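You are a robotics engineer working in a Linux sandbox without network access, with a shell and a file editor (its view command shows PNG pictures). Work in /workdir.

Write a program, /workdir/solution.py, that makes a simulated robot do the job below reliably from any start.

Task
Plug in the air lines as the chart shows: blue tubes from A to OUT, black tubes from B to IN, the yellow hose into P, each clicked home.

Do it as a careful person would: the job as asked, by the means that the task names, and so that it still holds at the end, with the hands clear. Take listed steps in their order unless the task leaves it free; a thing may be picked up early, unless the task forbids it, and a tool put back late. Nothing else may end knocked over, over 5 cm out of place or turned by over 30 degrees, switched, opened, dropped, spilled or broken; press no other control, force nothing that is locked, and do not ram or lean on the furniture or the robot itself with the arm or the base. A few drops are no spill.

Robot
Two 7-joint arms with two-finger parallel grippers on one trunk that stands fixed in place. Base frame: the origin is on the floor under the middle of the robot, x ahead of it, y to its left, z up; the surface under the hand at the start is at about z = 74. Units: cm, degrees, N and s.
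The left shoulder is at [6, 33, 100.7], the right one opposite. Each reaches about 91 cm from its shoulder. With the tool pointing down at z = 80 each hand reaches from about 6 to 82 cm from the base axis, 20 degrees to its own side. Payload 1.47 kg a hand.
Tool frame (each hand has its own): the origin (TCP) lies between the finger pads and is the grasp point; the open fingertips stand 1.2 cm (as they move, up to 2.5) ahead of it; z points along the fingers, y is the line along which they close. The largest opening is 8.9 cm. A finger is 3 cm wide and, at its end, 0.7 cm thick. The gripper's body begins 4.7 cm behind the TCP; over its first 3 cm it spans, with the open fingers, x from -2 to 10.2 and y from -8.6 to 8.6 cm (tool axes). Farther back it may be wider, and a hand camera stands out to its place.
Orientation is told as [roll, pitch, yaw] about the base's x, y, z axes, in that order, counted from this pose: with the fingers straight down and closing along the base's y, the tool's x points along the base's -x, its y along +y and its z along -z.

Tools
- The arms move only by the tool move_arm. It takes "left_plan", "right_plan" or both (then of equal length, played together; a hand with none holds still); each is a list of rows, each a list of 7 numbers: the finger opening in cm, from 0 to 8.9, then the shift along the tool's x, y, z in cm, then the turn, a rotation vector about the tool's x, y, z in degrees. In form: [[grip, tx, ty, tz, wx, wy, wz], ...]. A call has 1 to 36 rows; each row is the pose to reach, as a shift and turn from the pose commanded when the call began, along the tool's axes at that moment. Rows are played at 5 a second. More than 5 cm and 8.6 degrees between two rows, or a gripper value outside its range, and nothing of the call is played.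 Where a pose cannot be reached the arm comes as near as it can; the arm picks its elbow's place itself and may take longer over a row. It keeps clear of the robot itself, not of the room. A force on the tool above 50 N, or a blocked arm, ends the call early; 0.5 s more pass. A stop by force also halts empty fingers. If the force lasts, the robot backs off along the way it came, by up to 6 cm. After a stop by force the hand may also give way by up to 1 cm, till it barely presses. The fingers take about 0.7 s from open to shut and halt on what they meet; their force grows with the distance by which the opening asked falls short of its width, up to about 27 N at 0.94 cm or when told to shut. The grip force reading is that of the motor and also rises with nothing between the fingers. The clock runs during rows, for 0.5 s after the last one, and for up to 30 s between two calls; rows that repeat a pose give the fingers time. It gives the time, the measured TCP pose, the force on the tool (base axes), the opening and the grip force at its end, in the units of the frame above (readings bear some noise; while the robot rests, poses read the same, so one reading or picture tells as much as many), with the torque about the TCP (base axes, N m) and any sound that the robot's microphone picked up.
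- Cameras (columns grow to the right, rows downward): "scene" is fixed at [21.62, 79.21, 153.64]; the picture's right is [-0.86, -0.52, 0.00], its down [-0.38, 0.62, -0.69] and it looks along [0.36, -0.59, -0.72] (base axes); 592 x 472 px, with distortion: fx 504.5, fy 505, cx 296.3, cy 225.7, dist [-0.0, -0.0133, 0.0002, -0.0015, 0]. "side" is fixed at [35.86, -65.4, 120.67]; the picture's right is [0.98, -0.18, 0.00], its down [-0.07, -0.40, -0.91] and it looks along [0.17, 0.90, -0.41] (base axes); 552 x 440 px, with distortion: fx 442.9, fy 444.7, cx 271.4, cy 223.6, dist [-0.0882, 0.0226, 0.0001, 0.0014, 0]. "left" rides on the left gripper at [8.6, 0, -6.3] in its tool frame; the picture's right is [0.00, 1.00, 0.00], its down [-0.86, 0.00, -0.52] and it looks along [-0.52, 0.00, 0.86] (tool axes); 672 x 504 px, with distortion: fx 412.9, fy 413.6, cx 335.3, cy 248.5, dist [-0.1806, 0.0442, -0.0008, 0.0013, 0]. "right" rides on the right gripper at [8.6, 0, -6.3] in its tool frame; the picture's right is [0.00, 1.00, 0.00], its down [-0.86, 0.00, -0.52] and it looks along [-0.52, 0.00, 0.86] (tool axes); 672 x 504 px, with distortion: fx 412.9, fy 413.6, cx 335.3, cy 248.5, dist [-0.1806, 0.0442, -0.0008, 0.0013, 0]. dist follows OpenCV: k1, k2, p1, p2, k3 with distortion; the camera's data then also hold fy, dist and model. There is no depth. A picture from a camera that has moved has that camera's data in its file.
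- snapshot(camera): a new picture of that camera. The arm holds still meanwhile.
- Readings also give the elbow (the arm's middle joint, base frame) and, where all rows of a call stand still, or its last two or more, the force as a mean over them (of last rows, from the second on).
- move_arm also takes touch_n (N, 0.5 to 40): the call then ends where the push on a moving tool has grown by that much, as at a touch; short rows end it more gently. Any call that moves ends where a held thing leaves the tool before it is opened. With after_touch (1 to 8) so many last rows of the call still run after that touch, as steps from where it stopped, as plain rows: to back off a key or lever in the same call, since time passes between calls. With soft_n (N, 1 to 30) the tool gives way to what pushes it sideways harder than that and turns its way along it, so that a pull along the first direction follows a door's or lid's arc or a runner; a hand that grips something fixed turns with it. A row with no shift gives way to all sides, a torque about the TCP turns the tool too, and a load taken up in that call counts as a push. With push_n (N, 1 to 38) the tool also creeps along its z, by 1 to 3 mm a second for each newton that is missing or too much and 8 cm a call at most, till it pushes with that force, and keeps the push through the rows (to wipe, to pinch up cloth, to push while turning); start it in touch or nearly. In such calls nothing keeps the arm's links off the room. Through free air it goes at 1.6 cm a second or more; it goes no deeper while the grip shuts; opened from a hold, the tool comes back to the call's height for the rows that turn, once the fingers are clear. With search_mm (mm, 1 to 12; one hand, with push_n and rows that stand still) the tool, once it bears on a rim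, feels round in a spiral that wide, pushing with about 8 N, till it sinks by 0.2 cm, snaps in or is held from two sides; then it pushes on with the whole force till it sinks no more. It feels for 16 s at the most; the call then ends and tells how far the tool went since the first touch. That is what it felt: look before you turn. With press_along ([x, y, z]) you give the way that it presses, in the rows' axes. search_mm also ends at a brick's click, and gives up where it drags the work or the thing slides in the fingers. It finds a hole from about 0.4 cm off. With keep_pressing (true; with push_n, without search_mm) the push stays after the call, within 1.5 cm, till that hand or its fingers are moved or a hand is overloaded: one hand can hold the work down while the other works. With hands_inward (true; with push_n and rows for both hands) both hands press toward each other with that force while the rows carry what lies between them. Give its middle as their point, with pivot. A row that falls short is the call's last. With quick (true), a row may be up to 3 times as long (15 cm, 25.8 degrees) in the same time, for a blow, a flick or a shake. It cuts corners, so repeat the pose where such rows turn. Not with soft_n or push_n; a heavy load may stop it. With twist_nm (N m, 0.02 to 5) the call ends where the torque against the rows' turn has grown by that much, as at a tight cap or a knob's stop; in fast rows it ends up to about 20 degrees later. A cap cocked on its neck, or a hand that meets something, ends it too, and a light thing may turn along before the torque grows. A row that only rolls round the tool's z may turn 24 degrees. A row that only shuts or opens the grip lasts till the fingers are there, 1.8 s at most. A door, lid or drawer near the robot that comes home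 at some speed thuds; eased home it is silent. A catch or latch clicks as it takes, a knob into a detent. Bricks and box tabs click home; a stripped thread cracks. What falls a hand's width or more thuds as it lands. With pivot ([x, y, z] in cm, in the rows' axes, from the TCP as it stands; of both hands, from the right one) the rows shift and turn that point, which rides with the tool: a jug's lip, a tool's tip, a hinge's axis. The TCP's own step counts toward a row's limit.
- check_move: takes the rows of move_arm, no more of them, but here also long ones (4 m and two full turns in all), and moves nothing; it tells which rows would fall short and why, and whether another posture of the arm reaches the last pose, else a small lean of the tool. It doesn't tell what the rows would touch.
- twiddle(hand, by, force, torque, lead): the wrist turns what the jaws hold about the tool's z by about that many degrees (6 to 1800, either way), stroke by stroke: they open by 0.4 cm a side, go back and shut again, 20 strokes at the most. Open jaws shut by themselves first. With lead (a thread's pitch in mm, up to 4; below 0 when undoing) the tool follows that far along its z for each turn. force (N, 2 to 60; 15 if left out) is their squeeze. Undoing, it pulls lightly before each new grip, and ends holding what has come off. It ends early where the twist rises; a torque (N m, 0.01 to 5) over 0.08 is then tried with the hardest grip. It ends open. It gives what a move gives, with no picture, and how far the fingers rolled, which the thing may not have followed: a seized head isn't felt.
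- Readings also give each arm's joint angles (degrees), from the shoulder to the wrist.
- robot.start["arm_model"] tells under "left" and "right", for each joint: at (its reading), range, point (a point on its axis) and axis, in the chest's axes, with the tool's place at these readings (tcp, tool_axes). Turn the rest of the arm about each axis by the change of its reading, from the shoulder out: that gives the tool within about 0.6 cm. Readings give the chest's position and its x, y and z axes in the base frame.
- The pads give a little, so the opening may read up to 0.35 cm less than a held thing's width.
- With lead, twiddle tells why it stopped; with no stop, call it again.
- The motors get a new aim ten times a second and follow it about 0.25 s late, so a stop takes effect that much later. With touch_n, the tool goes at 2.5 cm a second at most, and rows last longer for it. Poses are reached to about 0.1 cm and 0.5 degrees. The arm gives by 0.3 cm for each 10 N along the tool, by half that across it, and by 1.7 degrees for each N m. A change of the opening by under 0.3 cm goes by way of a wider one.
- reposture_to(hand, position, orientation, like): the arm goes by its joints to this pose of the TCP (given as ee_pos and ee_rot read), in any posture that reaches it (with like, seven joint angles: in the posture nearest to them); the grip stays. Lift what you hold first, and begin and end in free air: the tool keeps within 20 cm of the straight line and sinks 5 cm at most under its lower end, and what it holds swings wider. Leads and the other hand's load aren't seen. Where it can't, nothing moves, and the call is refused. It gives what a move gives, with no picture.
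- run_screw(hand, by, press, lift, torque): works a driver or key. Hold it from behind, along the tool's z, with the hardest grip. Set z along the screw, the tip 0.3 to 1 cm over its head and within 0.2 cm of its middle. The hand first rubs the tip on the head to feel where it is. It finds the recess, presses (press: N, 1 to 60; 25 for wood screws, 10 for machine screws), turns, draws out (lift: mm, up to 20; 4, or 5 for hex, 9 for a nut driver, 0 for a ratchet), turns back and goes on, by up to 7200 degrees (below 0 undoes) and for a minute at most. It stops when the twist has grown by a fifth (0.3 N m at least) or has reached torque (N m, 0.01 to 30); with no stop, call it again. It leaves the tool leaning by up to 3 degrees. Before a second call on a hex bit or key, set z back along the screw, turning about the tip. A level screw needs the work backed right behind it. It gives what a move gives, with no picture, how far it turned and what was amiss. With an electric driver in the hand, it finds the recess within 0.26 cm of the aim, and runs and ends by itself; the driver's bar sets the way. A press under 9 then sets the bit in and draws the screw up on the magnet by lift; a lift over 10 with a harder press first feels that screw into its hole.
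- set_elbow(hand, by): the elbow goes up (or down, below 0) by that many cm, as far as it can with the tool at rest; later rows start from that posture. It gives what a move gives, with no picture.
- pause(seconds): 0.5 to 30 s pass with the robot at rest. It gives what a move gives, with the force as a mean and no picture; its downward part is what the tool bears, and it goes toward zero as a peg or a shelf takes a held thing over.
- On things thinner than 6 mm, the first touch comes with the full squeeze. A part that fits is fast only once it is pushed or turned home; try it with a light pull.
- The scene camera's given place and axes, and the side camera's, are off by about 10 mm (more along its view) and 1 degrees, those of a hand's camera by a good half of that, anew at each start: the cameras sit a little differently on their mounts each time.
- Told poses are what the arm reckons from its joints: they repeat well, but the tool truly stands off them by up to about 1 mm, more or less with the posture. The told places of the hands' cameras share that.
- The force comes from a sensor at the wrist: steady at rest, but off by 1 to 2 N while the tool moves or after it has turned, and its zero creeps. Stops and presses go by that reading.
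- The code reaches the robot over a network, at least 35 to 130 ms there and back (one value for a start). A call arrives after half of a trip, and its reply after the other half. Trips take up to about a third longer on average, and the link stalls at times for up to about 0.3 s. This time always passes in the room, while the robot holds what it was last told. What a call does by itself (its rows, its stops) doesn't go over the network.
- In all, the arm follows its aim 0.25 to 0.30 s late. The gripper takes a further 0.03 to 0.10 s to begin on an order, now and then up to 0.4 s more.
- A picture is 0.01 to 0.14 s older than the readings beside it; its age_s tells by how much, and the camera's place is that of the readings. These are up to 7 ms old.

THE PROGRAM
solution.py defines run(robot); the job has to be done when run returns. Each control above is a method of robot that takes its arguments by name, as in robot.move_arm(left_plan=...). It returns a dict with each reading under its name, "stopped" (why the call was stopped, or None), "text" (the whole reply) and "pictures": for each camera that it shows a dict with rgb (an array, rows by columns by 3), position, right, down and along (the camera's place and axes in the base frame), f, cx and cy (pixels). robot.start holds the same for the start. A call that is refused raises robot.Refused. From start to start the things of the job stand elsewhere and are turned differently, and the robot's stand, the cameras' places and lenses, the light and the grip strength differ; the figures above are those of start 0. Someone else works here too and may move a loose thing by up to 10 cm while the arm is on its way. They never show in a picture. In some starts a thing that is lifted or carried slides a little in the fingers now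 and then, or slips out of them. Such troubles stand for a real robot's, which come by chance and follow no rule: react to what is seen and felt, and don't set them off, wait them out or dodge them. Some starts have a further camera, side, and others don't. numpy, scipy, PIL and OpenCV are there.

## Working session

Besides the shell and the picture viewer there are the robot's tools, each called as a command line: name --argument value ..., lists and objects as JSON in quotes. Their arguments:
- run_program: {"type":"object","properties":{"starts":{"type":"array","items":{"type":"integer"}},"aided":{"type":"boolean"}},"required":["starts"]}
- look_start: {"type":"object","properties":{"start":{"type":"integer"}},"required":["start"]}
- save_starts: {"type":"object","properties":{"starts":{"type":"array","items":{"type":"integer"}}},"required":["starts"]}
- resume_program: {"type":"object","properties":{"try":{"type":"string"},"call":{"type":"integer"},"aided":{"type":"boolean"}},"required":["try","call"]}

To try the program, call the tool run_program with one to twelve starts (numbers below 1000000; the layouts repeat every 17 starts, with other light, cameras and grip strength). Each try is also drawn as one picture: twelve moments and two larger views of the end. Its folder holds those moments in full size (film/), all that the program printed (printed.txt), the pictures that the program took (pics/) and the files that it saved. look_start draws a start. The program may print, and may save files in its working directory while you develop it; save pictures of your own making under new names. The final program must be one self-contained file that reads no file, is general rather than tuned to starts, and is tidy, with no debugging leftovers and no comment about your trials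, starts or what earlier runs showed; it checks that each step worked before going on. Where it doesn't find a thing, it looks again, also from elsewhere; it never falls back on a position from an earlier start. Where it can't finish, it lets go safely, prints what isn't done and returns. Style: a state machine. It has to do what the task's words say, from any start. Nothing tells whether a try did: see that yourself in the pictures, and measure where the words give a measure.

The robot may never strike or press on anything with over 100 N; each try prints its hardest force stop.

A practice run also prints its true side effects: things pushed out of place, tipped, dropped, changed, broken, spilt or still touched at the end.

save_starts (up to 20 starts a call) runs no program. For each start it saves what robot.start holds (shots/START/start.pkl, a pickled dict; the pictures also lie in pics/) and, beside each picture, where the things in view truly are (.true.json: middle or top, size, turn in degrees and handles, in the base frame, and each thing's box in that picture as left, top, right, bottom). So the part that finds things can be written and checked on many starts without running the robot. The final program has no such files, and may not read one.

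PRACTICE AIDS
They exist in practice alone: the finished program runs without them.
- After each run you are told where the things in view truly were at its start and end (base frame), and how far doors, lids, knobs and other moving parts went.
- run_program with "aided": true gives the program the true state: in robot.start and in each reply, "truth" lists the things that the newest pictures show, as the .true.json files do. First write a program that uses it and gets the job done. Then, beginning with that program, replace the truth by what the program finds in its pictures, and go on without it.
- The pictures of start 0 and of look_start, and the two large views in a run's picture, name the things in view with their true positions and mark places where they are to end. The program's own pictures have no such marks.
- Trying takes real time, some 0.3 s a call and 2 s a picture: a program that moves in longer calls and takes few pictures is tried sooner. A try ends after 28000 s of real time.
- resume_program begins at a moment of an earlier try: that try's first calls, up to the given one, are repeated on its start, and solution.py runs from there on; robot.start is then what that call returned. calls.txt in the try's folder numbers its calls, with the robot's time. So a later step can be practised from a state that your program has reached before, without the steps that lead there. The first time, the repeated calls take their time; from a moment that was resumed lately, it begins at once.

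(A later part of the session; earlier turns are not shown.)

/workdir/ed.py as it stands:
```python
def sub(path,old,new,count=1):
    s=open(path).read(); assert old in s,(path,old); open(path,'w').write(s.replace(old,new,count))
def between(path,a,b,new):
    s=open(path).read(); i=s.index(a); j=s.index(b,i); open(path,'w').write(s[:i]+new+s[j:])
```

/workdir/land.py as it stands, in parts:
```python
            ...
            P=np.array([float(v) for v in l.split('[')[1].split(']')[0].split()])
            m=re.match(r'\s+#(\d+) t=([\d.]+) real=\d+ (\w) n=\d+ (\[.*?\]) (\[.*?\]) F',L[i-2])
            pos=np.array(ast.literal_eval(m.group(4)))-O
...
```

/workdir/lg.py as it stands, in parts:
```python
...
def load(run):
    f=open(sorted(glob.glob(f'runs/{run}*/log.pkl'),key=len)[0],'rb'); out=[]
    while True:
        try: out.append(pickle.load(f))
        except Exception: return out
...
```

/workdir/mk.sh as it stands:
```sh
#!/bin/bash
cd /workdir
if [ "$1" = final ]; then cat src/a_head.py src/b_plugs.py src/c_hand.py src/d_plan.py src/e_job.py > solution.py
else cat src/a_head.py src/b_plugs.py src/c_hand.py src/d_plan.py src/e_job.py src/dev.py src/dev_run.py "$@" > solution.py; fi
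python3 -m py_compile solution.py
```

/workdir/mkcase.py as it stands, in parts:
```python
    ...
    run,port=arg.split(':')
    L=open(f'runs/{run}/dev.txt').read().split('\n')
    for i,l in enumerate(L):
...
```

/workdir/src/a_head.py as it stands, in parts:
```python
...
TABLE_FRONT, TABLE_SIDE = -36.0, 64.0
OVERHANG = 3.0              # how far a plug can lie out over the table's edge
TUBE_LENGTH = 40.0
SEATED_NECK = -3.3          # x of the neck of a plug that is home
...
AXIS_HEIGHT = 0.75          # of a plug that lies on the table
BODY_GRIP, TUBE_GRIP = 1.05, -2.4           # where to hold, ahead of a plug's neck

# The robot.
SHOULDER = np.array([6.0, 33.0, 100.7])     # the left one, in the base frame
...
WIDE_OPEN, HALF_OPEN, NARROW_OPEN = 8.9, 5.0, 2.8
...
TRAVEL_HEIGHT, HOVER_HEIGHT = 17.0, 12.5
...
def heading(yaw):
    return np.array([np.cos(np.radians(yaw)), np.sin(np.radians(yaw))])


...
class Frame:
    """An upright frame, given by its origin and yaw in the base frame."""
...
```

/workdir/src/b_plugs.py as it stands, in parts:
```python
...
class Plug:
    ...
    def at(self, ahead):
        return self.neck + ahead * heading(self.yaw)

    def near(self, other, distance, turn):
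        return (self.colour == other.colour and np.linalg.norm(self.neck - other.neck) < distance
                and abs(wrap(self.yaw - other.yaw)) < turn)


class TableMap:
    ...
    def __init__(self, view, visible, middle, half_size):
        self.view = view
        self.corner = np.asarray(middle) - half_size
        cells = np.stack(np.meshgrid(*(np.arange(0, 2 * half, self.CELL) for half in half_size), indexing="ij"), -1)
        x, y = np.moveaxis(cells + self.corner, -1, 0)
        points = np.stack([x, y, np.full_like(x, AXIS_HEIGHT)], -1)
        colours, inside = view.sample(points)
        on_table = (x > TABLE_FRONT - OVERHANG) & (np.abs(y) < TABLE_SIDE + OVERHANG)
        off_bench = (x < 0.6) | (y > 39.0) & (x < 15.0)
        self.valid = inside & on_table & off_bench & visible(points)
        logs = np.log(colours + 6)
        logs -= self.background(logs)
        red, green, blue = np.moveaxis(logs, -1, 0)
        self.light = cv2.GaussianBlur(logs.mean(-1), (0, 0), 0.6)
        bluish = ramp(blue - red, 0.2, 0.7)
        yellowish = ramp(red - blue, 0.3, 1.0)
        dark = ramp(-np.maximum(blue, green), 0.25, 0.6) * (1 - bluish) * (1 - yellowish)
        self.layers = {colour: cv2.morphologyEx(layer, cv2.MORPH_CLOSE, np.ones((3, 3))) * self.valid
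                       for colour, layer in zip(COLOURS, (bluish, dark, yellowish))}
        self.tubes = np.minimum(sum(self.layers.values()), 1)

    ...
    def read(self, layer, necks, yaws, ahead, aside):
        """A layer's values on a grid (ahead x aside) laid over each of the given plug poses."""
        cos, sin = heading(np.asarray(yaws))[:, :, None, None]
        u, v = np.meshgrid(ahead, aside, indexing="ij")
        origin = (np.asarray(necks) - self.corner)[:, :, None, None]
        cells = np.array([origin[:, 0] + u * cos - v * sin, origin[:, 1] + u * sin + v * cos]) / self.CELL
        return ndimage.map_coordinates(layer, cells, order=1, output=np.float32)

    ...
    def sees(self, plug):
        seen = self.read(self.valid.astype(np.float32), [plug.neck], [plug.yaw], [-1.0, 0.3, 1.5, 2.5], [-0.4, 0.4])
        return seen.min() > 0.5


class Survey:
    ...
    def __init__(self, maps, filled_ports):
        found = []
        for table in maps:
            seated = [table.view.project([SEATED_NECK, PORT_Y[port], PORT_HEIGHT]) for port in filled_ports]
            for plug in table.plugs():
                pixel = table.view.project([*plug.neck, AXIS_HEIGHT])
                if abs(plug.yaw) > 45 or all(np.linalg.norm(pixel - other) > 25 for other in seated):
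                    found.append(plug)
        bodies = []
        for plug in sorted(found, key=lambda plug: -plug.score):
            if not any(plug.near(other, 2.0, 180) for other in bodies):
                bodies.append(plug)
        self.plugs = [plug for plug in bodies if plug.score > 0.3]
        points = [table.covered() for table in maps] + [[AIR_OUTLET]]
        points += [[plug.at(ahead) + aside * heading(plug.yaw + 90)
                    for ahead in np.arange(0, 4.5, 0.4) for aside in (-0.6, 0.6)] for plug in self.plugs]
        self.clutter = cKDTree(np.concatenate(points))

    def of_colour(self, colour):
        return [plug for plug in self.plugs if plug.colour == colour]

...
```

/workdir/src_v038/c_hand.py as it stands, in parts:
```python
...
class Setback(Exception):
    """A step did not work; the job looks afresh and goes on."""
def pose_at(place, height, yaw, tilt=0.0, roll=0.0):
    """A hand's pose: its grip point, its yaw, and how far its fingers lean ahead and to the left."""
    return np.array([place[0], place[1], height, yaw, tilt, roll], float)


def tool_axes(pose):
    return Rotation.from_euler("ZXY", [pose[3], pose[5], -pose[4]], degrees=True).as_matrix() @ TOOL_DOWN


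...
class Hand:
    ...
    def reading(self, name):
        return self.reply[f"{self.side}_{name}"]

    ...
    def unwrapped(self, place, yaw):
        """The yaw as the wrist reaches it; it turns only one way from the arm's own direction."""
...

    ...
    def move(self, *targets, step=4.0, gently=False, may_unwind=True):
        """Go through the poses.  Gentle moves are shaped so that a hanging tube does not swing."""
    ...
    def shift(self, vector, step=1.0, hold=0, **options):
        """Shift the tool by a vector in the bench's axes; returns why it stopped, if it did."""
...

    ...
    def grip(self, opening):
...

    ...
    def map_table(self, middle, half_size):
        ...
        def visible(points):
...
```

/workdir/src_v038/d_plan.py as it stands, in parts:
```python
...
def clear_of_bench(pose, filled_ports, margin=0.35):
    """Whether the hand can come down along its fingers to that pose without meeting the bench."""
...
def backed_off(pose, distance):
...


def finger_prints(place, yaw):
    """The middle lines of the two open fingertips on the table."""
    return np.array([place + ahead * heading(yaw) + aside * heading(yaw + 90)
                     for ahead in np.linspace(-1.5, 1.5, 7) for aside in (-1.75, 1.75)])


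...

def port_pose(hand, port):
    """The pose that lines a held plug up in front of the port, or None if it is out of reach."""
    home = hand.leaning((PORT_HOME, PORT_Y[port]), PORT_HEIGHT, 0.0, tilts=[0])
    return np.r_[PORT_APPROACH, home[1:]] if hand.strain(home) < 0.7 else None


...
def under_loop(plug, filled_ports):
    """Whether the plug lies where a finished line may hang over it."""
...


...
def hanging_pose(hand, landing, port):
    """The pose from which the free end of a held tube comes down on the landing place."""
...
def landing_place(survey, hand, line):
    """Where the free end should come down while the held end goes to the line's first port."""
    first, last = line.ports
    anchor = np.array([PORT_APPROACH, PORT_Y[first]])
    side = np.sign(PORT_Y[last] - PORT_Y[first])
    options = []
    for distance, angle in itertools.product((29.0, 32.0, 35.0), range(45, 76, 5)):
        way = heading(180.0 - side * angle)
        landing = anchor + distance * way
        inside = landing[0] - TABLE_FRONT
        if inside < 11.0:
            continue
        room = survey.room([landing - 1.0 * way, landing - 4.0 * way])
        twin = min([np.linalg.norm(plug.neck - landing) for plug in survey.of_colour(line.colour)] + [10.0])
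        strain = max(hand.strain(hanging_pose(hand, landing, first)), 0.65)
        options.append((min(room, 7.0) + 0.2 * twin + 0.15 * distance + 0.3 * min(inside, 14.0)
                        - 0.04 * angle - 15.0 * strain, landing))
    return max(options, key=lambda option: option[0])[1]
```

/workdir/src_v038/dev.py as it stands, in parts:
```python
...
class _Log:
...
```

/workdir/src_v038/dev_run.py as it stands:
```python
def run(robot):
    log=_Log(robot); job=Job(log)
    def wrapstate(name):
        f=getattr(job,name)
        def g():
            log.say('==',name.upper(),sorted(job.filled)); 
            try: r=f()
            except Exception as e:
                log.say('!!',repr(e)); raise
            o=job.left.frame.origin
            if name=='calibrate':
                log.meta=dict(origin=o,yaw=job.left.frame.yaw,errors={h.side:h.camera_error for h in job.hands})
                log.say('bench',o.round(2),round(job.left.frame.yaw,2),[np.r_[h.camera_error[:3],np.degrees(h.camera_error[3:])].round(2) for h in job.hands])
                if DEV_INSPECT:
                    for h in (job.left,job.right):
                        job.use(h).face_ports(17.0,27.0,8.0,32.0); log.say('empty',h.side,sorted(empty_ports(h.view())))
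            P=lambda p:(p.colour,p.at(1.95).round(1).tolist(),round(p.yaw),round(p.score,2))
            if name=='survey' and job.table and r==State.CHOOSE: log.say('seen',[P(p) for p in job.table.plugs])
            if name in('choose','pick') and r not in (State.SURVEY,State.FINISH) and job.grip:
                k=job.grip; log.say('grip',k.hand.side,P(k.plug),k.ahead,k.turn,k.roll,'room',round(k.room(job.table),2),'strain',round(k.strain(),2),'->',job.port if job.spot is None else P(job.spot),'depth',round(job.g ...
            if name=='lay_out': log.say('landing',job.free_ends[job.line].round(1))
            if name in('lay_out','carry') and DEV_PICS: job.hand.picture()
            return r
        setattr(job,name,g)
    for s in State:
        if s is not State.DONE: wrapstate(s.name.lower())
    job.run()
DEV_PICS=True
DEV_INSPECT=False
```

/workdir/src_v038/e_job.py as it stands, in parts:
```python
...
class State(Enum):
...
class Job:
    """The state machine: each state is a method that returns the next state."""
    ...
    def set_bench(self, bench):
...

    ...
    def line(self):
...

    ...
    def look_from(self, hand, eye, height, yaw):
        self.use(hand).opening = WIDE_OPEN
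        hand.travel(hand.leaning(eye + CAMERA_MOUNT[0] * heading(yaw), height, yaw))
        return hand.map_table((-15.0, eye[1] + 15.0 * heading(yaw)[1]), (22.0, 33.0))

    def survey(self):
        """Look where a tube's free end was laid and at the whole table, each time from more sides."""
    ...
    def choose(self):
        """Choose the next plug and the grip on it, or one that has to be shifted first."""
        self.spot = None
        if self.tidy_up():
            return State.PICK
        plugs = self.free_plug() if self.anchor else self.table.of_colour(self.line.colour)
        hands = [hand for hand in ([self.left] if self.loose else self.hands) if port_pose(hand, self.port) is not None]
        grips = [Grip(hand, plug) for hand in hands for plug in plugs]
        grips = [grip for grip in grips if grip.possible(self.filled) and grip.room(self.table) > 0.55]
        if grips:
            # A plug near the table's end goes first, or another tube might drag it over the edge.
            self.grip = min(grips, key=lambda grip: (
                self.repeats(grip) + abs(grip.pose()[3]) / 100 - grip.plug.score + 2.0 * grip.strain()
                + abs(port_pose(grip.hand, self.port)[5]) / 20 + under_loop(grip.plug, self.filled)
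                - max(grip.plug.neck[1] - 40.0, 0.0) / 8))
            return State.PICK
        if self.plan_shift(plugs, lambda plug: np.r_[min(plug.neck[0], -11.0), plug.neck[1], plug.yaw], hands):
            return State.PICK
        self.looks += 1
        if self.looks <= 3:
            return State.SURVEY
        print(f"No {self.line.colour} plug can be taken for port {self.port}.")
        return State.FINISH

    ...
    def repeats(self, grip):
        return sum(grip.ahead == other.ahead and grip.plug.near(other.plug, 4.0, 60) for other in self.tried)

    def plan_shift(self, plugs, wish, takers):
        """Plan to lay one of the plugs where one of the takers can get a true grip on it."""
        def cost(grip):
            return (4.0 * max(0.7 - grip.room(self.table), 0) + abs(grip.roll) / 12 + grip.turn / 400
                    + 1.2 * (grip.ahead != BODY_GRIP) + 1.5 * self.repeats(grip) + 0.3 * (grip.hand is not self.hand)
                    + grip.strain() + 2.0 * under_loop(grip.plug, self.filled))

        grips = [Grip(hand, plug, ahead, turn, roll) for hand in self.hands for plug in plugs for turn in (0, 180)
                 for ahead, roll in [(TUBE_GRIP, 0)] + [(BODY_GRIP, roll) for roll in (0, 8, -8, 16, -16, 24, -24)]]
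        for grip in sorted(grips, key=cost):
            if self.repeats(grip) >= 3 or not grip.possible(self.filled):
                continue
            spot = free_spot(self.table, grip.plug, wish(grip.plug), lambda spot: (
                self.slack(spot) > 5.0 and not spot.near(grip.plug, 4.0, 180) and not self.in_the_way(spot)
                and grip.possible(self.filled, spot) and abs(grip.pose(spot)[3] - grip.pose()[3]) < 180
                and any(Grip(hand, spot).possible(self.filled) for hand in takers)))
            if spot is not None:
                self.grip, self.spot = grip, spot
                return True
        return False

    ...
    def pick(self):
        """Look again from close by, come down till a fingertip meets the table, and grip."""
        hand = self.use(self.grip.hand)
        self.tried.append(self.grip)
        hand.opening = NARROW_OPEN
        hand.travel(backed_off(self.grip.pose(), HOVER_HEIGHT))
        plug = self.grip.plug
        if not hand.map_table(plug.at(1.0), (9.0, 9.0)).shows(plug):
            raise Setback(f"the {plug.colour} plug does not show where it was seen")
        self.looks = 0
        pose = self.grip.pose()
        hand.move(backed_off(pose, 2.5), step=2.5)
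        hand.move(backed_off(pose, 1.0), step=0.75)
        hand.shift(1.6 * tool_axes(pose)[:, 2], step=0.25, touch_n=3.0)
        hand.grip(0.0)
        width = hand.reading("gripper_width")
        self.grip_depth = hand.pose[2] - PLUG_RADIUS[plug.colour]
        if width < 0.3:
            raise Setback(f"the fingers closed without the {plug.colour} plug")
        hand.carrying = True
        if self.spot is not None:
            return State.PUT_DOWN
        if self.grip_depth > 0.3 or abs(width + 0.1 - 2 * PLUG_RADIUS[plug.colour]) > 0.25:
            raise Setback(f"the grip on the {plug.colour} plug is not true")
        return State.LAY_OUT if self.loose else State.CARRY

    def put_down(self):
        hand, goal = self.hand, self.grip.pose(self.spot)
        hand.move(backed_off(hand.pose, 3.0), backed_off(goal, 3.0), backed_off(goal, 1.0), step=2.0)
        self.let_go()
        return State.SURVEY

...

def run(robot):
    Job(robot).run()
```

```bash
cd /workdir && python3 - <<'EOF'
from ed import *
sub('src/b_plugs.py','''        on_table = (x > TABLE_FRONT - OVERHANG) & (np.abs(y) < TABLE_SIDE + OVERHANG)
        off_bench = (x < 0.6) | (y > 39.0) & (x < 15.0)
        self.valid = inside & on_table & off_bench & visible(points)
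''','''        self.in_sight = inside & visible(points) & ((x < 0.6) | (y > 39.0) & (x < 15.0))
        self.valid = self.in_sight & (x > TABLE_FRONT) & (np.abs(y) < TABLE_SIDE)
''')
sub('src/b_plugs.py','''        seen = self.read(self.valid.astype(np.float32), [plug.neck], [plug.yaw], [-1.0, 0.3, 1.5, 2.5], [-0.4, 0.4])
        return seen.min() > 0.5
''','''        """Whether the whole plug is in sight, with its collar on the table; its body may overhang."""
        return all(self.read(mask.astype(np.float32), [plug.neck], [plug.yaw], ahead, [-0.6, 0.6]).min() > 0.5
                   for mask, ahead in ((self.valid, [-1.0, 0.0]), (self.in_sight, [1.5, 2.5])))
'''.replace('-0.6, 0.6','-0.4, 0.4'))
sub('src/a_head.py','''OVERHANG = 3.0              # how far a plug can lie out over the table's edge
''','')
sub('src/e_job.py',"hand.map_table((-15.0, eye[1] + 15.0 * heading(yaw)[1]), (22.0, 33.0))","hand.map_table((-16.5, eye[1] + 15.0 * heading(yaw)[1]), (23.5, 33.0))")
EOF
./mk.sh final; python3 land.py '038*' | sed 's/hang.*seen/seen/' | cut -c5- | paste - - ; time python3 t_over.py 038_start70 038_start71 038_start75 038_start78 031_start105 031_start112
```

```text
start70  2A plan [-21.5 -40.1] seen ([-24.1, -38.3], -84) d [-3.  2.]	start70  1A plan [-21.5  35.3] seen ([-19.8, 33.8], 72) d [ 2. -2.]
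start70  2B plan [-18.8 -36.7] seen ([-16.1, -33.9], -60) d [3. 3.]	start71  2A plan [-21.5 -40.1] seen ([-22.3, -34.8], -75) d [-1.  5.]
start71  1A plan [-24.5  25.5] seen [] d []	start72  2A plan [-21.5 -40.1] seen ([-21.9, -38.5], -76) d [-0.  2.]
start72  1A plan [-24.5  25.5] seen ([-30.5, 29.3], 98) d [-6.  4.]	start72  2B plan [-21.5 -35.3] seen ([-13.2, -33.9], -51) d [8. 1.]
start72  1B plan [-24.6  34.3] seen ([-25.5, 37.9], 88) d [-1.  4.]	start73  2A plan [-21.5 -40.1] seen ([-20.6, -38.9], -74) d [1. 1.]
start73  1A plan [-16.   37.9] seen ([-13.7, 36.2], 58) d [ 2. -2.]	start73  2B plan [-21.5 -35.3] seen ([-24.0, -33.0], -81) d [-2.  2.]
start73  1B plan [-16.   42.7] seen ([-15.1, 40.4], 63) d [ 1. -2.]	start74  2A plan [-22.4 -36. ] seen ([-23.1, -38.3], -82) d [-1. -2.]
start75  2A plan [-21.5 -40.1] seen ([-25.7, -38.2], -87) d [-4.  2.]	start75  1A plan [-16.3  31.3] seen ([-20.2, 34.4], 70) d [-4.  3.]
start75  2B plan [-21.5 -35.3] seen ([-26.8, -31.1], -87) d [-5.  4.]	start75  1B plan [-21.5  40.1] seen ([-21.2, 37.2], 74) d [ 0. -3.]
start76  2A plan [-21.5 -40.1] seen ([-23.9, -38.3], -82) d [-2.  2.]	start76  1A plan [-14.9  35.1] seen ([-14.5, 30.4], 56) d [ 0. -5.]
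start76  2B plan [-18.8 -36.7] seen ([-19.7, -34.7], -70) d [-1.  2.]	start76  1B plan [-24.5  30.3] seen ([-27.4, 35.9], 92) d [-3.  6.]
start77  2A plan [-21.5 -40.1] seen ([-20.8, -37.6], -76) d [1. 2.]	start77  1A plan [-22.6  27.2] seen ([-30.6, 31.0], 100) d [-8.  4.]
start77  2B plan [-21.5 -35.3] seen ([-22.6, -34.6], -80) d [-1.  1.]	start77  1B plan [-24.6  34.3] seen ([-25.5, 36.5], 87) d [-1.  2.]
start78  2A plan [-21.5 -40.1] seen ([-19.2, -38.3], -69) d [2. 2.]	start78  1A plan [-13.9  32.3] seen ([-13.6, 35.3], 56) d [0. 3.]
start78  2B plan [-18.8 -36.7] seen ([-21.6, -35.2], -76) d [-3.  2.]	start78  1B plan [-24.5  30.3] seen [] d []
start79  2A plan [-22.4 -36. ] seen ([-23.2, -38.8], -81) d [-1. -3.]	start79  1A plan [-13.9  32.3] seen ([-13.8, 29.1], 48) d [ 0. -3.]
start79  2B plan [-22.4 -31.2] seen ([-22.0, -29.7], -70) d [0. 2.]	start79  1B plan [-13.9  37.1] seen [] d []
038_start71 #41 new [] lost [('black', [-2.0, -6.1], -82, 0.32)]
038_start71 #168 new [('blue', [-34.5, 27.9], 124, 0.53)] lost []
038_start71 #172 new [('blue', [-34.7, 27.7], 120, 0.48)] lost []
038_start71 #174 new [('blue', [-34.5, 28.0], 126, 0.62)] lost []
038_start71 #176 new [('blue', [-34.5, 27.8], 124, 0.58)] lost []
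038_start71 #180 new [('blue', [-34.7, 27.7], 123, 0.6)] lost []
038_start71 #183 new [('blue', [-34.5, 27.9], 126, 0.59)] lost []
038_start71 #187 new [('blue', [-34.5, 27.9], 126, 0.37)] lost []
038_start71 #191 new [('blue', [-34.5, 27.9], 122, 0.55)] lost []
038_start71 #195 new [('blue', [-34.7, 27.7], 124, 0.59)] lost []
038_start71 #197 new [('blue', [-34.5, 28.0], 126, 0.64)] lost []
038_start71 #207 new [('blue', [-34.5, 27.8], 124, 0.57)] lost []
038_start71 #213 new [('blue', [-34.5, 27.9], 126, 0.59)] lost []
038_start75 #26 new [('yellow', [-11.8, -26.4], 3, 0.61)] lost []
031_start105 #105 new [] lost [('black', [-2.1, -2.2], -76, 0.32)]
031_start105 #150 new [('black', [-11.9, 39.6], 88, 0.3)] lost []
031_start105 #165 new [('black', [-6.5, 38.3], 92, 0.35)] lost []
031_start112 #107 new [('blue', [-10.4, -18.7], -100, 0.3)] lost []
318 maps
real	2m7.377s
user	3m36.058s
sys	0m24.342s
```

```bash
cd /workdir && python3 - <<'EOF'
from ed import *
sub('src/a_head.py','''BODY_GRIP, TUBE_GRIP = 1.05, -2.4           # where to hold, ahead of a plug's neck
''','''BODY_GRIP, TUBE_GRIP = 1.05, -2.4           # where to hold, ahead of a plug's neck
PARTING_SLIDE = 5.5         # from a place just beyond a plug's stem back to its body
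''')
between('src/d_plan.py','def finger_prints','def port_pose','''def finger_prints(place, yaw, opening):
    """The middle lines of the two fingertips on the table."""
    return np.array([place + ahead * heading(yaw) + side * (opening / 2 + 0.35) * heading(yaw + 90)
                     for ahead in np.linspace(-1.5, 1.5, 7) for side in (-1, 1)])


@dataclass(frozen=True, eq=False)
class Grip:
    """A way to hold a plug.  Only a true grip, upright and on the body, is fit for plugging in.

    A parting grip is for a crowded plug: the fingers come down shut beyond its stem, open to push
    the neighbours aside, and slide back along it.
    """
    hand: Hand
    plug: Plug
    ahead: float = BODY_GRIP
    turn: float = 0.0
    roll: float = 0.0
    parting: bool = False

    @property
    def opening(self):
        return 0.0 if self.parting else NARROW_OPEN

    def pose(self, plug=None):
        """The hand's pose with a fingertip on the table, for this plug or one that lies elsewhere."""
        plug = plug or self.plug
        place = plug.at(self.ahead)
        pose = pose_at(place, AXIS_HEIGHT, self.hand.unwrapped(place, plug.yaw + self.turn), 0.0, self.roll)
        roll = np.radians(abs(self.roll))
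        return backed_off(pose, (2.0 * np.sin(roll) - AXIS_HEIGHT * (1 - np.cos(roll))) / np.cos(roll))

    def entry(self):
        """The pose in which the fingers come down."""
        return self.pose() + np.r_[self.parting * PARTING_SLIDE * heading(self.plug.yaw), np.zeros(4)]

    def strain(self, plug=None):
        pose = self.pose(plug)
        return max(self.hand.strain(pose), self.hand.strain(backed_off(pose, HOVER_HEIGHT)))

    def possible(self, filled_ports, plug=None):
        if self.parting and not (self.hand.strain(self.entry()) < 0.95 and clear_of_bench(self.entry(), filled_ports)):
            return False
        return self.strain(plug) < 0.95 and clear_of_bench(self.pose(plug), filled_ports)

    def room(self, survey):
        place = self.plug.at(self.ahead + self.parting * PARTING_SLIDE)
        return survey.room(finger_prints(place, self.plug.yaw, self.opening))


''')
between('src/d_plan.py','    options = []\n    for distance, angle','    return max(options, key=lambda option: option[0])[1]','''    options = []
    for distance, angle in itertools.product((32.0, 35.0), range(55, 76, 5)):
        landing = anchor + distance * heading(180.0 - side * angle)
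        room = survey.room([anchor + reach * heading(180.0 - side * (angle - skid))
                            for reach in (31.0, 34.0) for skid in (0.0, 5.0)])
        twin = min([np.linalg.norm(plug.neck - landing) for plug in survey.of_colour(line.colour)] + [10.0])
        strain = max(hand.strain(hanging_pose(hand, landing, first)), 0.65)
        options.append((min(room, 7.0) + 0.2 * twin + 0.15 * distance
                        - 0.25 * abs(landing[0] - TABLE_FRONT / 2) - 15.0 * strain, landing))
''')
between('src/e_job.py','        grips = [Grip(hand, plug) for hand in hands for plug in plugs]','        self.looks += 1','''        grips = [Grip(hand, plug, parting=parting) for hand in hands for plug in plugs for parting in (False, True)]
        grips = [grip for grip in grips
                 if self.repeats(grip) < 2 and grip.possible(self.filled) and grip.room(self.table) > 0.55]
        if grips:
            # A plug near the table's end goes first, or another tube might drag it over the edge.
            self.grip = min(grips, key=lambda grip: (
                self.repeats(grip) + 0.8 * grip.parting + abs(grip.pose()[3]) / 100 - grip.plug.score
                + 2.0 * grip.strain() + abs(port_pose(grip.hand, self.port)[5]) / 20
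                + under_loop(grip.plug, self.filled) - max(grip.plug.neck[1] - 40.0, 0.0) / 8))
            return State.PICK
        if self.plan_shift(plugs, self.open_place, hands):
            return State.PICK
''')
sub('src/e_job.py','''        return sum(grip.ahead == other.ahead and grip.plug.near(other.plug, 4.0, 60) for other in self.tried)
''','''        return sum((grip.ahead, grip.parting) == (other.ahead, other.parting) and grip.plug.near(other.plug, 4.0, 60)
                   for other in self.tried)

    def open_place(self, plug):
        """A neck and yaw away from the bench; a plug that keeps springing back is also drawn out lengthways."""
        x, y = plug.at(6.0 * min(sum(plug.near(other.plug, 5.0, 60) for other in self.tried), 2))
        return np.array([min(x, -11.0), y, plug.yaw])
''')
between('src/e_job.py','        def cost(grip):','        for grip in sorted(grips, key=cost)','''        def cost(grip):
            return (4.0 * max(0.7 - grip.room(self.table), 0) + abs(grip.roll) / 12 + grip.turn / 400
                    + 1.2 * (grip.ahead != BODY_GRIP) + 1.4 * grip.parting + 1.5 * self.repeats(grip)
                    + 0.3 * (grip.hand is not self.hand) + grip.strain() + 2.0 * under_loop(grip.plug, self.filled))

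        ways = [dict(ahead=TUBE_GRIP), dict(parting=True)] + [dict(roll=roll) for roll in (0, 8, -8, 16, -16, 24, -24)]
        grips = [Grip(hand, plug, turn=turn, **way)
                 for hand in self.hands for plug in plugs for turn in (0, 180) for way in ways]
''')
sub('src/e_job.py','''        pose = self.grip.pose()
        hand.move(backed_off(pose, 2.5), step=2.5)
        hand.move(backed_off(pose, 1.0), step=0.75)
        hand.shift(1.6 * tool_axes(pose)[:, 2], step=0.25, touch_n=3.0)
        hand.grip(0.0)
''','''        self.reach_down()
        hand.grip(0.0)
''')
sub('src/e_job.py','''"""Look again from close by, come down till a fingertip meets the table, and grip."""''','''"""Look again from close by, reach down and grip."""''')
sub('src/e_job.py','''    def put_down(self):
''','''    def reach_down(self):
        """Bring the fingers down on both sides of the plug till one of them meets the table."""
        hand, pose, entry = self.hand, self.grip.pose(), self.grip.entry()
        hand.opening = self.grip.opening
        hand.move(backed_off(entry, 2.5), step=2.5)
        hand.move(backed_off(entry, 1.0), step=0.75)
        if self.grip.parting:
            if hand.shift([0, 0, -0.7], step=0.25, touch_n=3.0):
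                raise Setback("the fingers found no room beyond the plug")
            hand.grip(NARROW_OPEN + 0.6)
            hand.move(backed_off(pose, 0.3), step=0.8)
        hand.shift((hand.pose[2] - pose[2] + 0.6) * tool_axes(pose)[:, 2], step=0.25, touch_n=3.0)

    def put_down(self):
''')
sub('src/dev_run.py',"k.ahead,k.turn,k.roll,'room'","k.ahead,k.turn,k.roll,'PART' if k.parting else '','room'")
EOF
cat > src/t_res.py <<'EOF'

# ---- harness: goes on with the job from a moment of an earlier try
def run(robot):
    key=min(RES,key=lambda t:abs(t-robot.start['time_s'])); o,yaw,err,filled,free,side=RES[key]
    log=_Log(robot); job=Job(log); job.set_bench(Frame(o,yaw)); job.calibrated=True; job.filled=set(filled)
    for h in job.hands: h.camera_error=np.array(err[h.side]); h.opening=max(h.reading('gripper_width'),2.8)
    job.hand=getattr(job,side); job.free_ends[job.line]=np.array(free); job.looks=0 if job.anchor else 1
    log.meta=dict(origin=job.left.frame.origin,yaw=yaw,errors={h.side:h.camera_error for h in job.hands})
    log.say('bench',np.array(o),yaw)
    job.find_bench=lambda:State.SURVEY
    if STOP:
        n=len(filled); survey=job.survey
        job.survey=lambda:State.FINISH if len(job.filled)>=n+STOP else survey()
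    _watch(job,log); job.run()
EOF
python3 - <<'EOF'
from ed import *
sub('/workdir/src/dev_run.py','''def run(robot):
    log=_Log(robot); job=Job(log)
''','''def run(robot):
    log=_Log(robot); job=Job(log); _watch(job,log); job.run()
def _watch(job,log):
''')
sub('/workdir/src/dev_run.py','''        if s is not State.DONE: wrapstate(s.name.lower())
    job.run()
''','''        if s is not State.DONE: wrapstate(s.name.lower())
''')
EOF
cat > mkres.py <<'EOF'
# python3 mkres.py STOP RUN:CALL ...  (CALL = the call before a SURVEY) -> src/t_cases.py
import sys,re,ast,numpy as np
from lg import load
out={}
for arg in sys.argv[2:]:
    run,n=arg.split(':'); n=int(n); m=load(run)[-1][3]; filled=[]; free=[-20,0]
    for l in open(f'runs/{run}/dev.txt'):
        k=re.match(r'\s+#(\d+) t=([\d.]+) real=\d+ (\w)',l)
        if k:
            if int(k.group(1))>n: break
            t=float(k.group(2)); side={'l':'left','r':'right'}[k.group(3)]
        if l.startswith('=='): filled=ast.literal_eval(l[l.index('['):])
        if l.startswith('landing'): free=[float(v) for v in l.split('[')[1].split(']')[0].split()]
    out[t]=(m['origin'].tolist(),float(m['yaw']),{k:v.tolist() for k,v in m['errors'].items()},filled,free,side); print(arg,t,filled,free,side)
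open('src/t_cases.py','w').write(f'\nSTOP={sys.argv[1]}\nRES={out!r}\n')
EOF
python3 mkres.py 2 038_start75:245 038_start70:249 038_start74:145 038_start71:165 >/dev/null; for a in 75:238:246 70:242:250 74:139:146 71:158:166; do IFS=: read s a b <<< $a; python3 sh.py 038_start$s $a $b -m | grep '==' | tr '\n' ' '; echo; done
```

```text
== INSERT  # 238 == SURVEY  # 245 
== INSERT  # 242 == SURVEY  # 249 
== INSPECT  # 139 == SURVEY  # 145 
== INSERT  # 158 == SURVEY  # 165 
```

```bash
cd /workdir && python3 mkres.py 2 038_start75:245 038_start70:249 038_start74:145 038_start71:165 && ./mk.sh src/t_cases.py src/t_res.py && awk 'length>120{print FILENAME": "FNR": "length}' src/[a-e]_*.py
```

```text
038_start75:245 493.9 ['1A', '2A', '2B', 'lifter OUT', 'pusher OUT'] [-21.5, -35.3] left
038_start70:249 529.2 ['1A', '2A', '2B', 'lifter IN', 'lifter OUT', 'pusher OUT'] [-18.8, -36.7] right
038_start74:145 308.7 ['2A', 'lifter OUT'] [-22.4, -36.0] right
038_start71:165 349.0 ['1A', '2A', 'lifter OUT'] [-24.5, 25.5] left
```

resume_program --try "038_start75" --call 245 --aided true

```text
start 75: the program ran to its end; ended at 602 s after 52 calls; force stops 0; side effects: none; picture: runs/039_start75/film.png
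truly, at the start (base frame, cm): blue air tube middle [39.8, 28.7, 74.5]; blue air plug middle [37.3, 6.6, 74.8], turned 173.0 degrees; blue air plug middle [41.4, 51.0, 74.7], turned -3.0 degrees; black air tube middle [37.0, 15.6, 74.4]; black air plug middle [41.9, -6.3, 74.7], turned -167.0 degrees; black air plug middle [31.8, 37.3, 74.7], turned 13.0 degrees; blue air tube middle [44.4, 8.7, 74.4]; blue air plug middle [43.5, -13.6, 74.7], turned 178.0 degrees; blue air plug middle [44.8, 31.1, 74.7], turned -2.0 degrees; black air tube middle [50.2, 20.4, 74.4]; black air plug middle [53.3, -1.7, 74.7], turned -172.0 degrees; black air plug middle [47.1, 42.6, 74.7], turned 8.0 degrees; yellow air hose middle [44.0, -27.4, 74.8]; yellow air plug middle [50.3, -16.4, 74.8], turned -84.0 degrees
truly, at the end (base frame, cm): blue air tube middle [49.3, 29.5, 78.3]; blue air plug middle [58.9, 43.0, 79.8], turned -90.0 degrees; blue air plug middle [58.8, 15.0, 79.8], turned -91.0 degrees; black air tube middle [42.7, 28.8, 76.3]; black air plug middle [42.2, 47.0, 74.7], turned -29.0 degrees; black air plug middle [58.8, 19.8, 79.8], turned -90.0 degrees; blue air tube middle [47.6, -5.7, 77.3]; blue air plug middle [58.8, -11.0, 79.8], turned -89.0 degrees; blue air plug middle [58.8, 0.2, 79.8], turned -90.0 degrees; black air tube middle [49.3, -9.6, 78.6]; black air plug middle [58.8, -23.0, 79.8], turned -90.0 degrees; black air plug middle [58.8, 5.0, 79.8], turned -89.0 degrees; yellow air hose middle [40.0, -32.6, 74.8]; yellow air plug middle [31.1, -16.5, 74.8], turned -19.0 degrees; white bottle middle [56.7, -90.5, 85.0], turned -61.0 degrees
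Not plugged in: pusher IN, P.
```

resume_program --try "038_start70" --call 249 --aided true

```text
start 70: the program ran to its end; ended at 797 s after 123 calls; force stops 1, the hardest at 50 N; side effects: none; picture: runs/040_start70/film.png
truly, at the start (base frame, cm): blue air tube middle [32.1, 8.9, 74.4]; blue air plug middle [34.7, -13.2, 74.7], turned -173.0 degrees; blue air plug middle [29.5, 31.1, 74.7], turned 7.0 degrees; black air tube middle [54.4, 28.7, 74.4]; black air plug middle [56.7, 6.5, 74.7], turned -174.0 degrees; black air plug middle [51.7, 50.9, 74.7], turned 6.0 degrees; blue air tube middle [46.6, 11.6, 74.4]; blue air plug middle [44.9, -10.6, 74.7], turned 176.0 degrees; blue air plug middle [47.9, 34.0, 74.7], turned -4.0 degrees; black air tube middle [51.7, 20.5, 74.4]; black air plug middle [53.8, -1.8, 74.7], turned -175.0 degrees; black air plug middle [49.5, 42.7, 74.7], turned 5.0 degrees; yellow air hose middle [46.2, -25.8, 74.8]; yellow air plug middle [55.7, -15.5, 74.8], turned -88.0 degrees; air line chart middle [82.5, 12.1, 91.6], turned -92.0 degrees
truly, at the end (base frame, cm): blue air tube middle [47.5, -4.5, 77.2]; blue air plug middle [58.8, -11.0, 79.8], turned -90.0 degrees; blue air plug middle [58.8, 0.2, 79.8], turned -91.0 degrees; black air tube middle [47.5, 25.9, 77.8]; black air plug middle [58.9, 19.8, 79.8], turned -90.0 degrees; black air plug middle [58.9, 31.0, 79.8], turned -90.0 degrees; blue air tube middle [49.2, 28.8, 77.9]; blue air plug middle [58.9, 43.0, 79.8], turned -89.0 degrees; blue air plug middle [58.8, 15.0, 79.8], turned -91.0 degrees; black air tube middle [49.2, -9.6, 78.5]; black air plug middle [58.8, -23.0, 79.8], turned -90.0 degrees; black air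 plug middle [58.8, 5.0, 79.7], turned -90.0 degrees; yellow air hose middle [40.6, -34.0, 74.8]; yellow air plug middle [31.2, -18.0, 74.8], turned -14.0 degrees; white bottle middle [56.7, -90.5, 85.0], turned -61.0 degrees
Not plugged in: P.
```

resume_program --try "038_start74" --call 145 --aided true

```text
start 74: the program ran to its end; ended at 561 s after 131 calls; force stops 0; side effects: none; picture: runs/041_start74/film.png
truly, at the start (base frame, cm): blue air tube middle [43.6, 25.7, 74.4]; blue air plug middle [39.3, 3.7, 74.7], turned 171.0 degrees; blue air plug middle [48.9, 47.4, 74.7], turned -13.0 degrees; black air tube middle [43.9, 11.7, 74.4]; black air plug middle [39.9, -10.3, 74.7], turned 171.0 degrees; black air plug middle [46.8, 33.9, 74.7], turned -4.0 degrees; blue air tube middle [59.4, 15.6, 74.4]; blue air plug middle [64.0, -6.0, 74.7], turned -175.0 degrees; blue air plug middle [49.6, 35.3, 74.7], turned 33.0 degrees; black air tube middle [56.8, 18.2, 74.6]; black air plug middle [57.0, -4.0, 74.7], turned -175.0 degrees; black air plug middle [57.8, 40.5, 74.7], turned -3.0 degrees; yellow air hose middle [51.9, -24.2, 74.8]; yellow air plug middle [62.3, -13.8, 74.8], turned -91.0 degrees
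truly, at the end (base frame, cm): blue air tube middle [52.3, -4.4, 77.7]; blue air plug middle [63.8, -11.0, 79.8], turned -90.0 degrees; blue air plug middle [63.8, 0.2, 79.8], turned -90.0 degrees; black air tube middle [39.3, 29.8, 74.9]; black air plug middle [38.3, 7.4, 74.7], turned -6.0 degrees; black air plug middle [39.5, 52.2, 74.7], turned -178.0 degrees; blue air tube middle [54.4, 29.0, 78.7]; blue air plug middle [63.8, 15.0, 79.8], turned 88.0 degrees; blue air plug middle [63.8, 43.0, 79.8], turned -90.0 degrees; black air tube middle [61.1, 28.6, 74.4]; black air plug middle [63.4, 6.4, 74.7], turned -173.0 degrees; black air plug middle [60.7, 51.0, 74.7], turned -5.0 degrees; yellow air hose middle [45.2, -32.2, 74.8]; yellow air plug middle [36.3, -15.4, 74.8], turned -17.0 degrees
Not plugged in: pusher IN, 1B, P, 2B, lifter IN.
```

resume_program --try "038_start71" --call 165 --aided true

```text
start 71: the program ran to its end; ended at 480 s after 64 calls; force stops 0; side effects: none; picture: runs/042_start71/film.png
truly, at the start (base frame, cm): blue air tube middle [32.4, 32.5, 74.4]; blue air plug middle [35.3, 10.3, 74.7], turned -173.0 degrees; blue air plug middle [29.6, 54.7, 74.7], turned 7.0 degrees; black air tube middle [45.7, 44.4, 74.4]; black air plug middle [42.7, 22.3, 74.7], turned 173.0 degrees; black air plug middle [48.4, 66.6, 74.7], turned -7.0 degrees; blue air tube middle [47.5, 24.7, 74.4]; blue air plug middle [44.9, 2.6, 74.7], turned 173.0 degrees; blue air plug middle [49.7, 47.0, 74.7], turned -6.0 degrees; black air tube middle [56.7, 39.3, 74.4]; black air plug middle [58.4, 17.1, 74.7], turned -176.0 degrees; black air plug middle [55.0, 61.6, 74.7], turned 4.0 degrees; yellow air hose middle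 [44.8, -12.1, 74.8]; yellow air plug middle [51.6, 0.9, 74.8], turned -95.0 degrees
truly, at the end (base frame, cm): blue air tube middle [49.4, 44.5, 78.4]; blue air plug middle [58.9, 30.0, 79.8], turned -90.0 degrees; blue air plug middle [58.9, 58.0, 79.8], turned -90.0 degrees; black air tube middle [42.6, 9.8, 76.2]; black air plug middle [38.5, -10.0, 74.7], turned -165.0 degrees; black air plug middle [58.8, 20.0, 79.8], turned -90.0 degrees; blue air tube middle [47.4, 9.2, 77.7]; blue air plug middle [58.7, 4.0, 79.8], turned -89.0 degrees; blue air plug middle [58.9, 15.2, 79.8], turned -90.0 degrees; black air tube middle [55.9, 44.6, 74.4]; black air plug middle [58.0, 22.4, 74.7], turned -174.0 degrees; black air plug middle [53.9, 66.9, 74.7], turned 5.0 degrees; yellow air hose middle [40.8, -18.6, 74.8]; yellow air plug middle [32.5, -2.4, 74.8], turned -36.0 degrees; white bottle middle [56.7, -75.5, 85.0], turned -61.0 degrees; white bottle middle [56.4, -80.7, 85.0], turned -90.0 degrees
Not plugged in: pusher IN, 1B, P, lifter IN.
```

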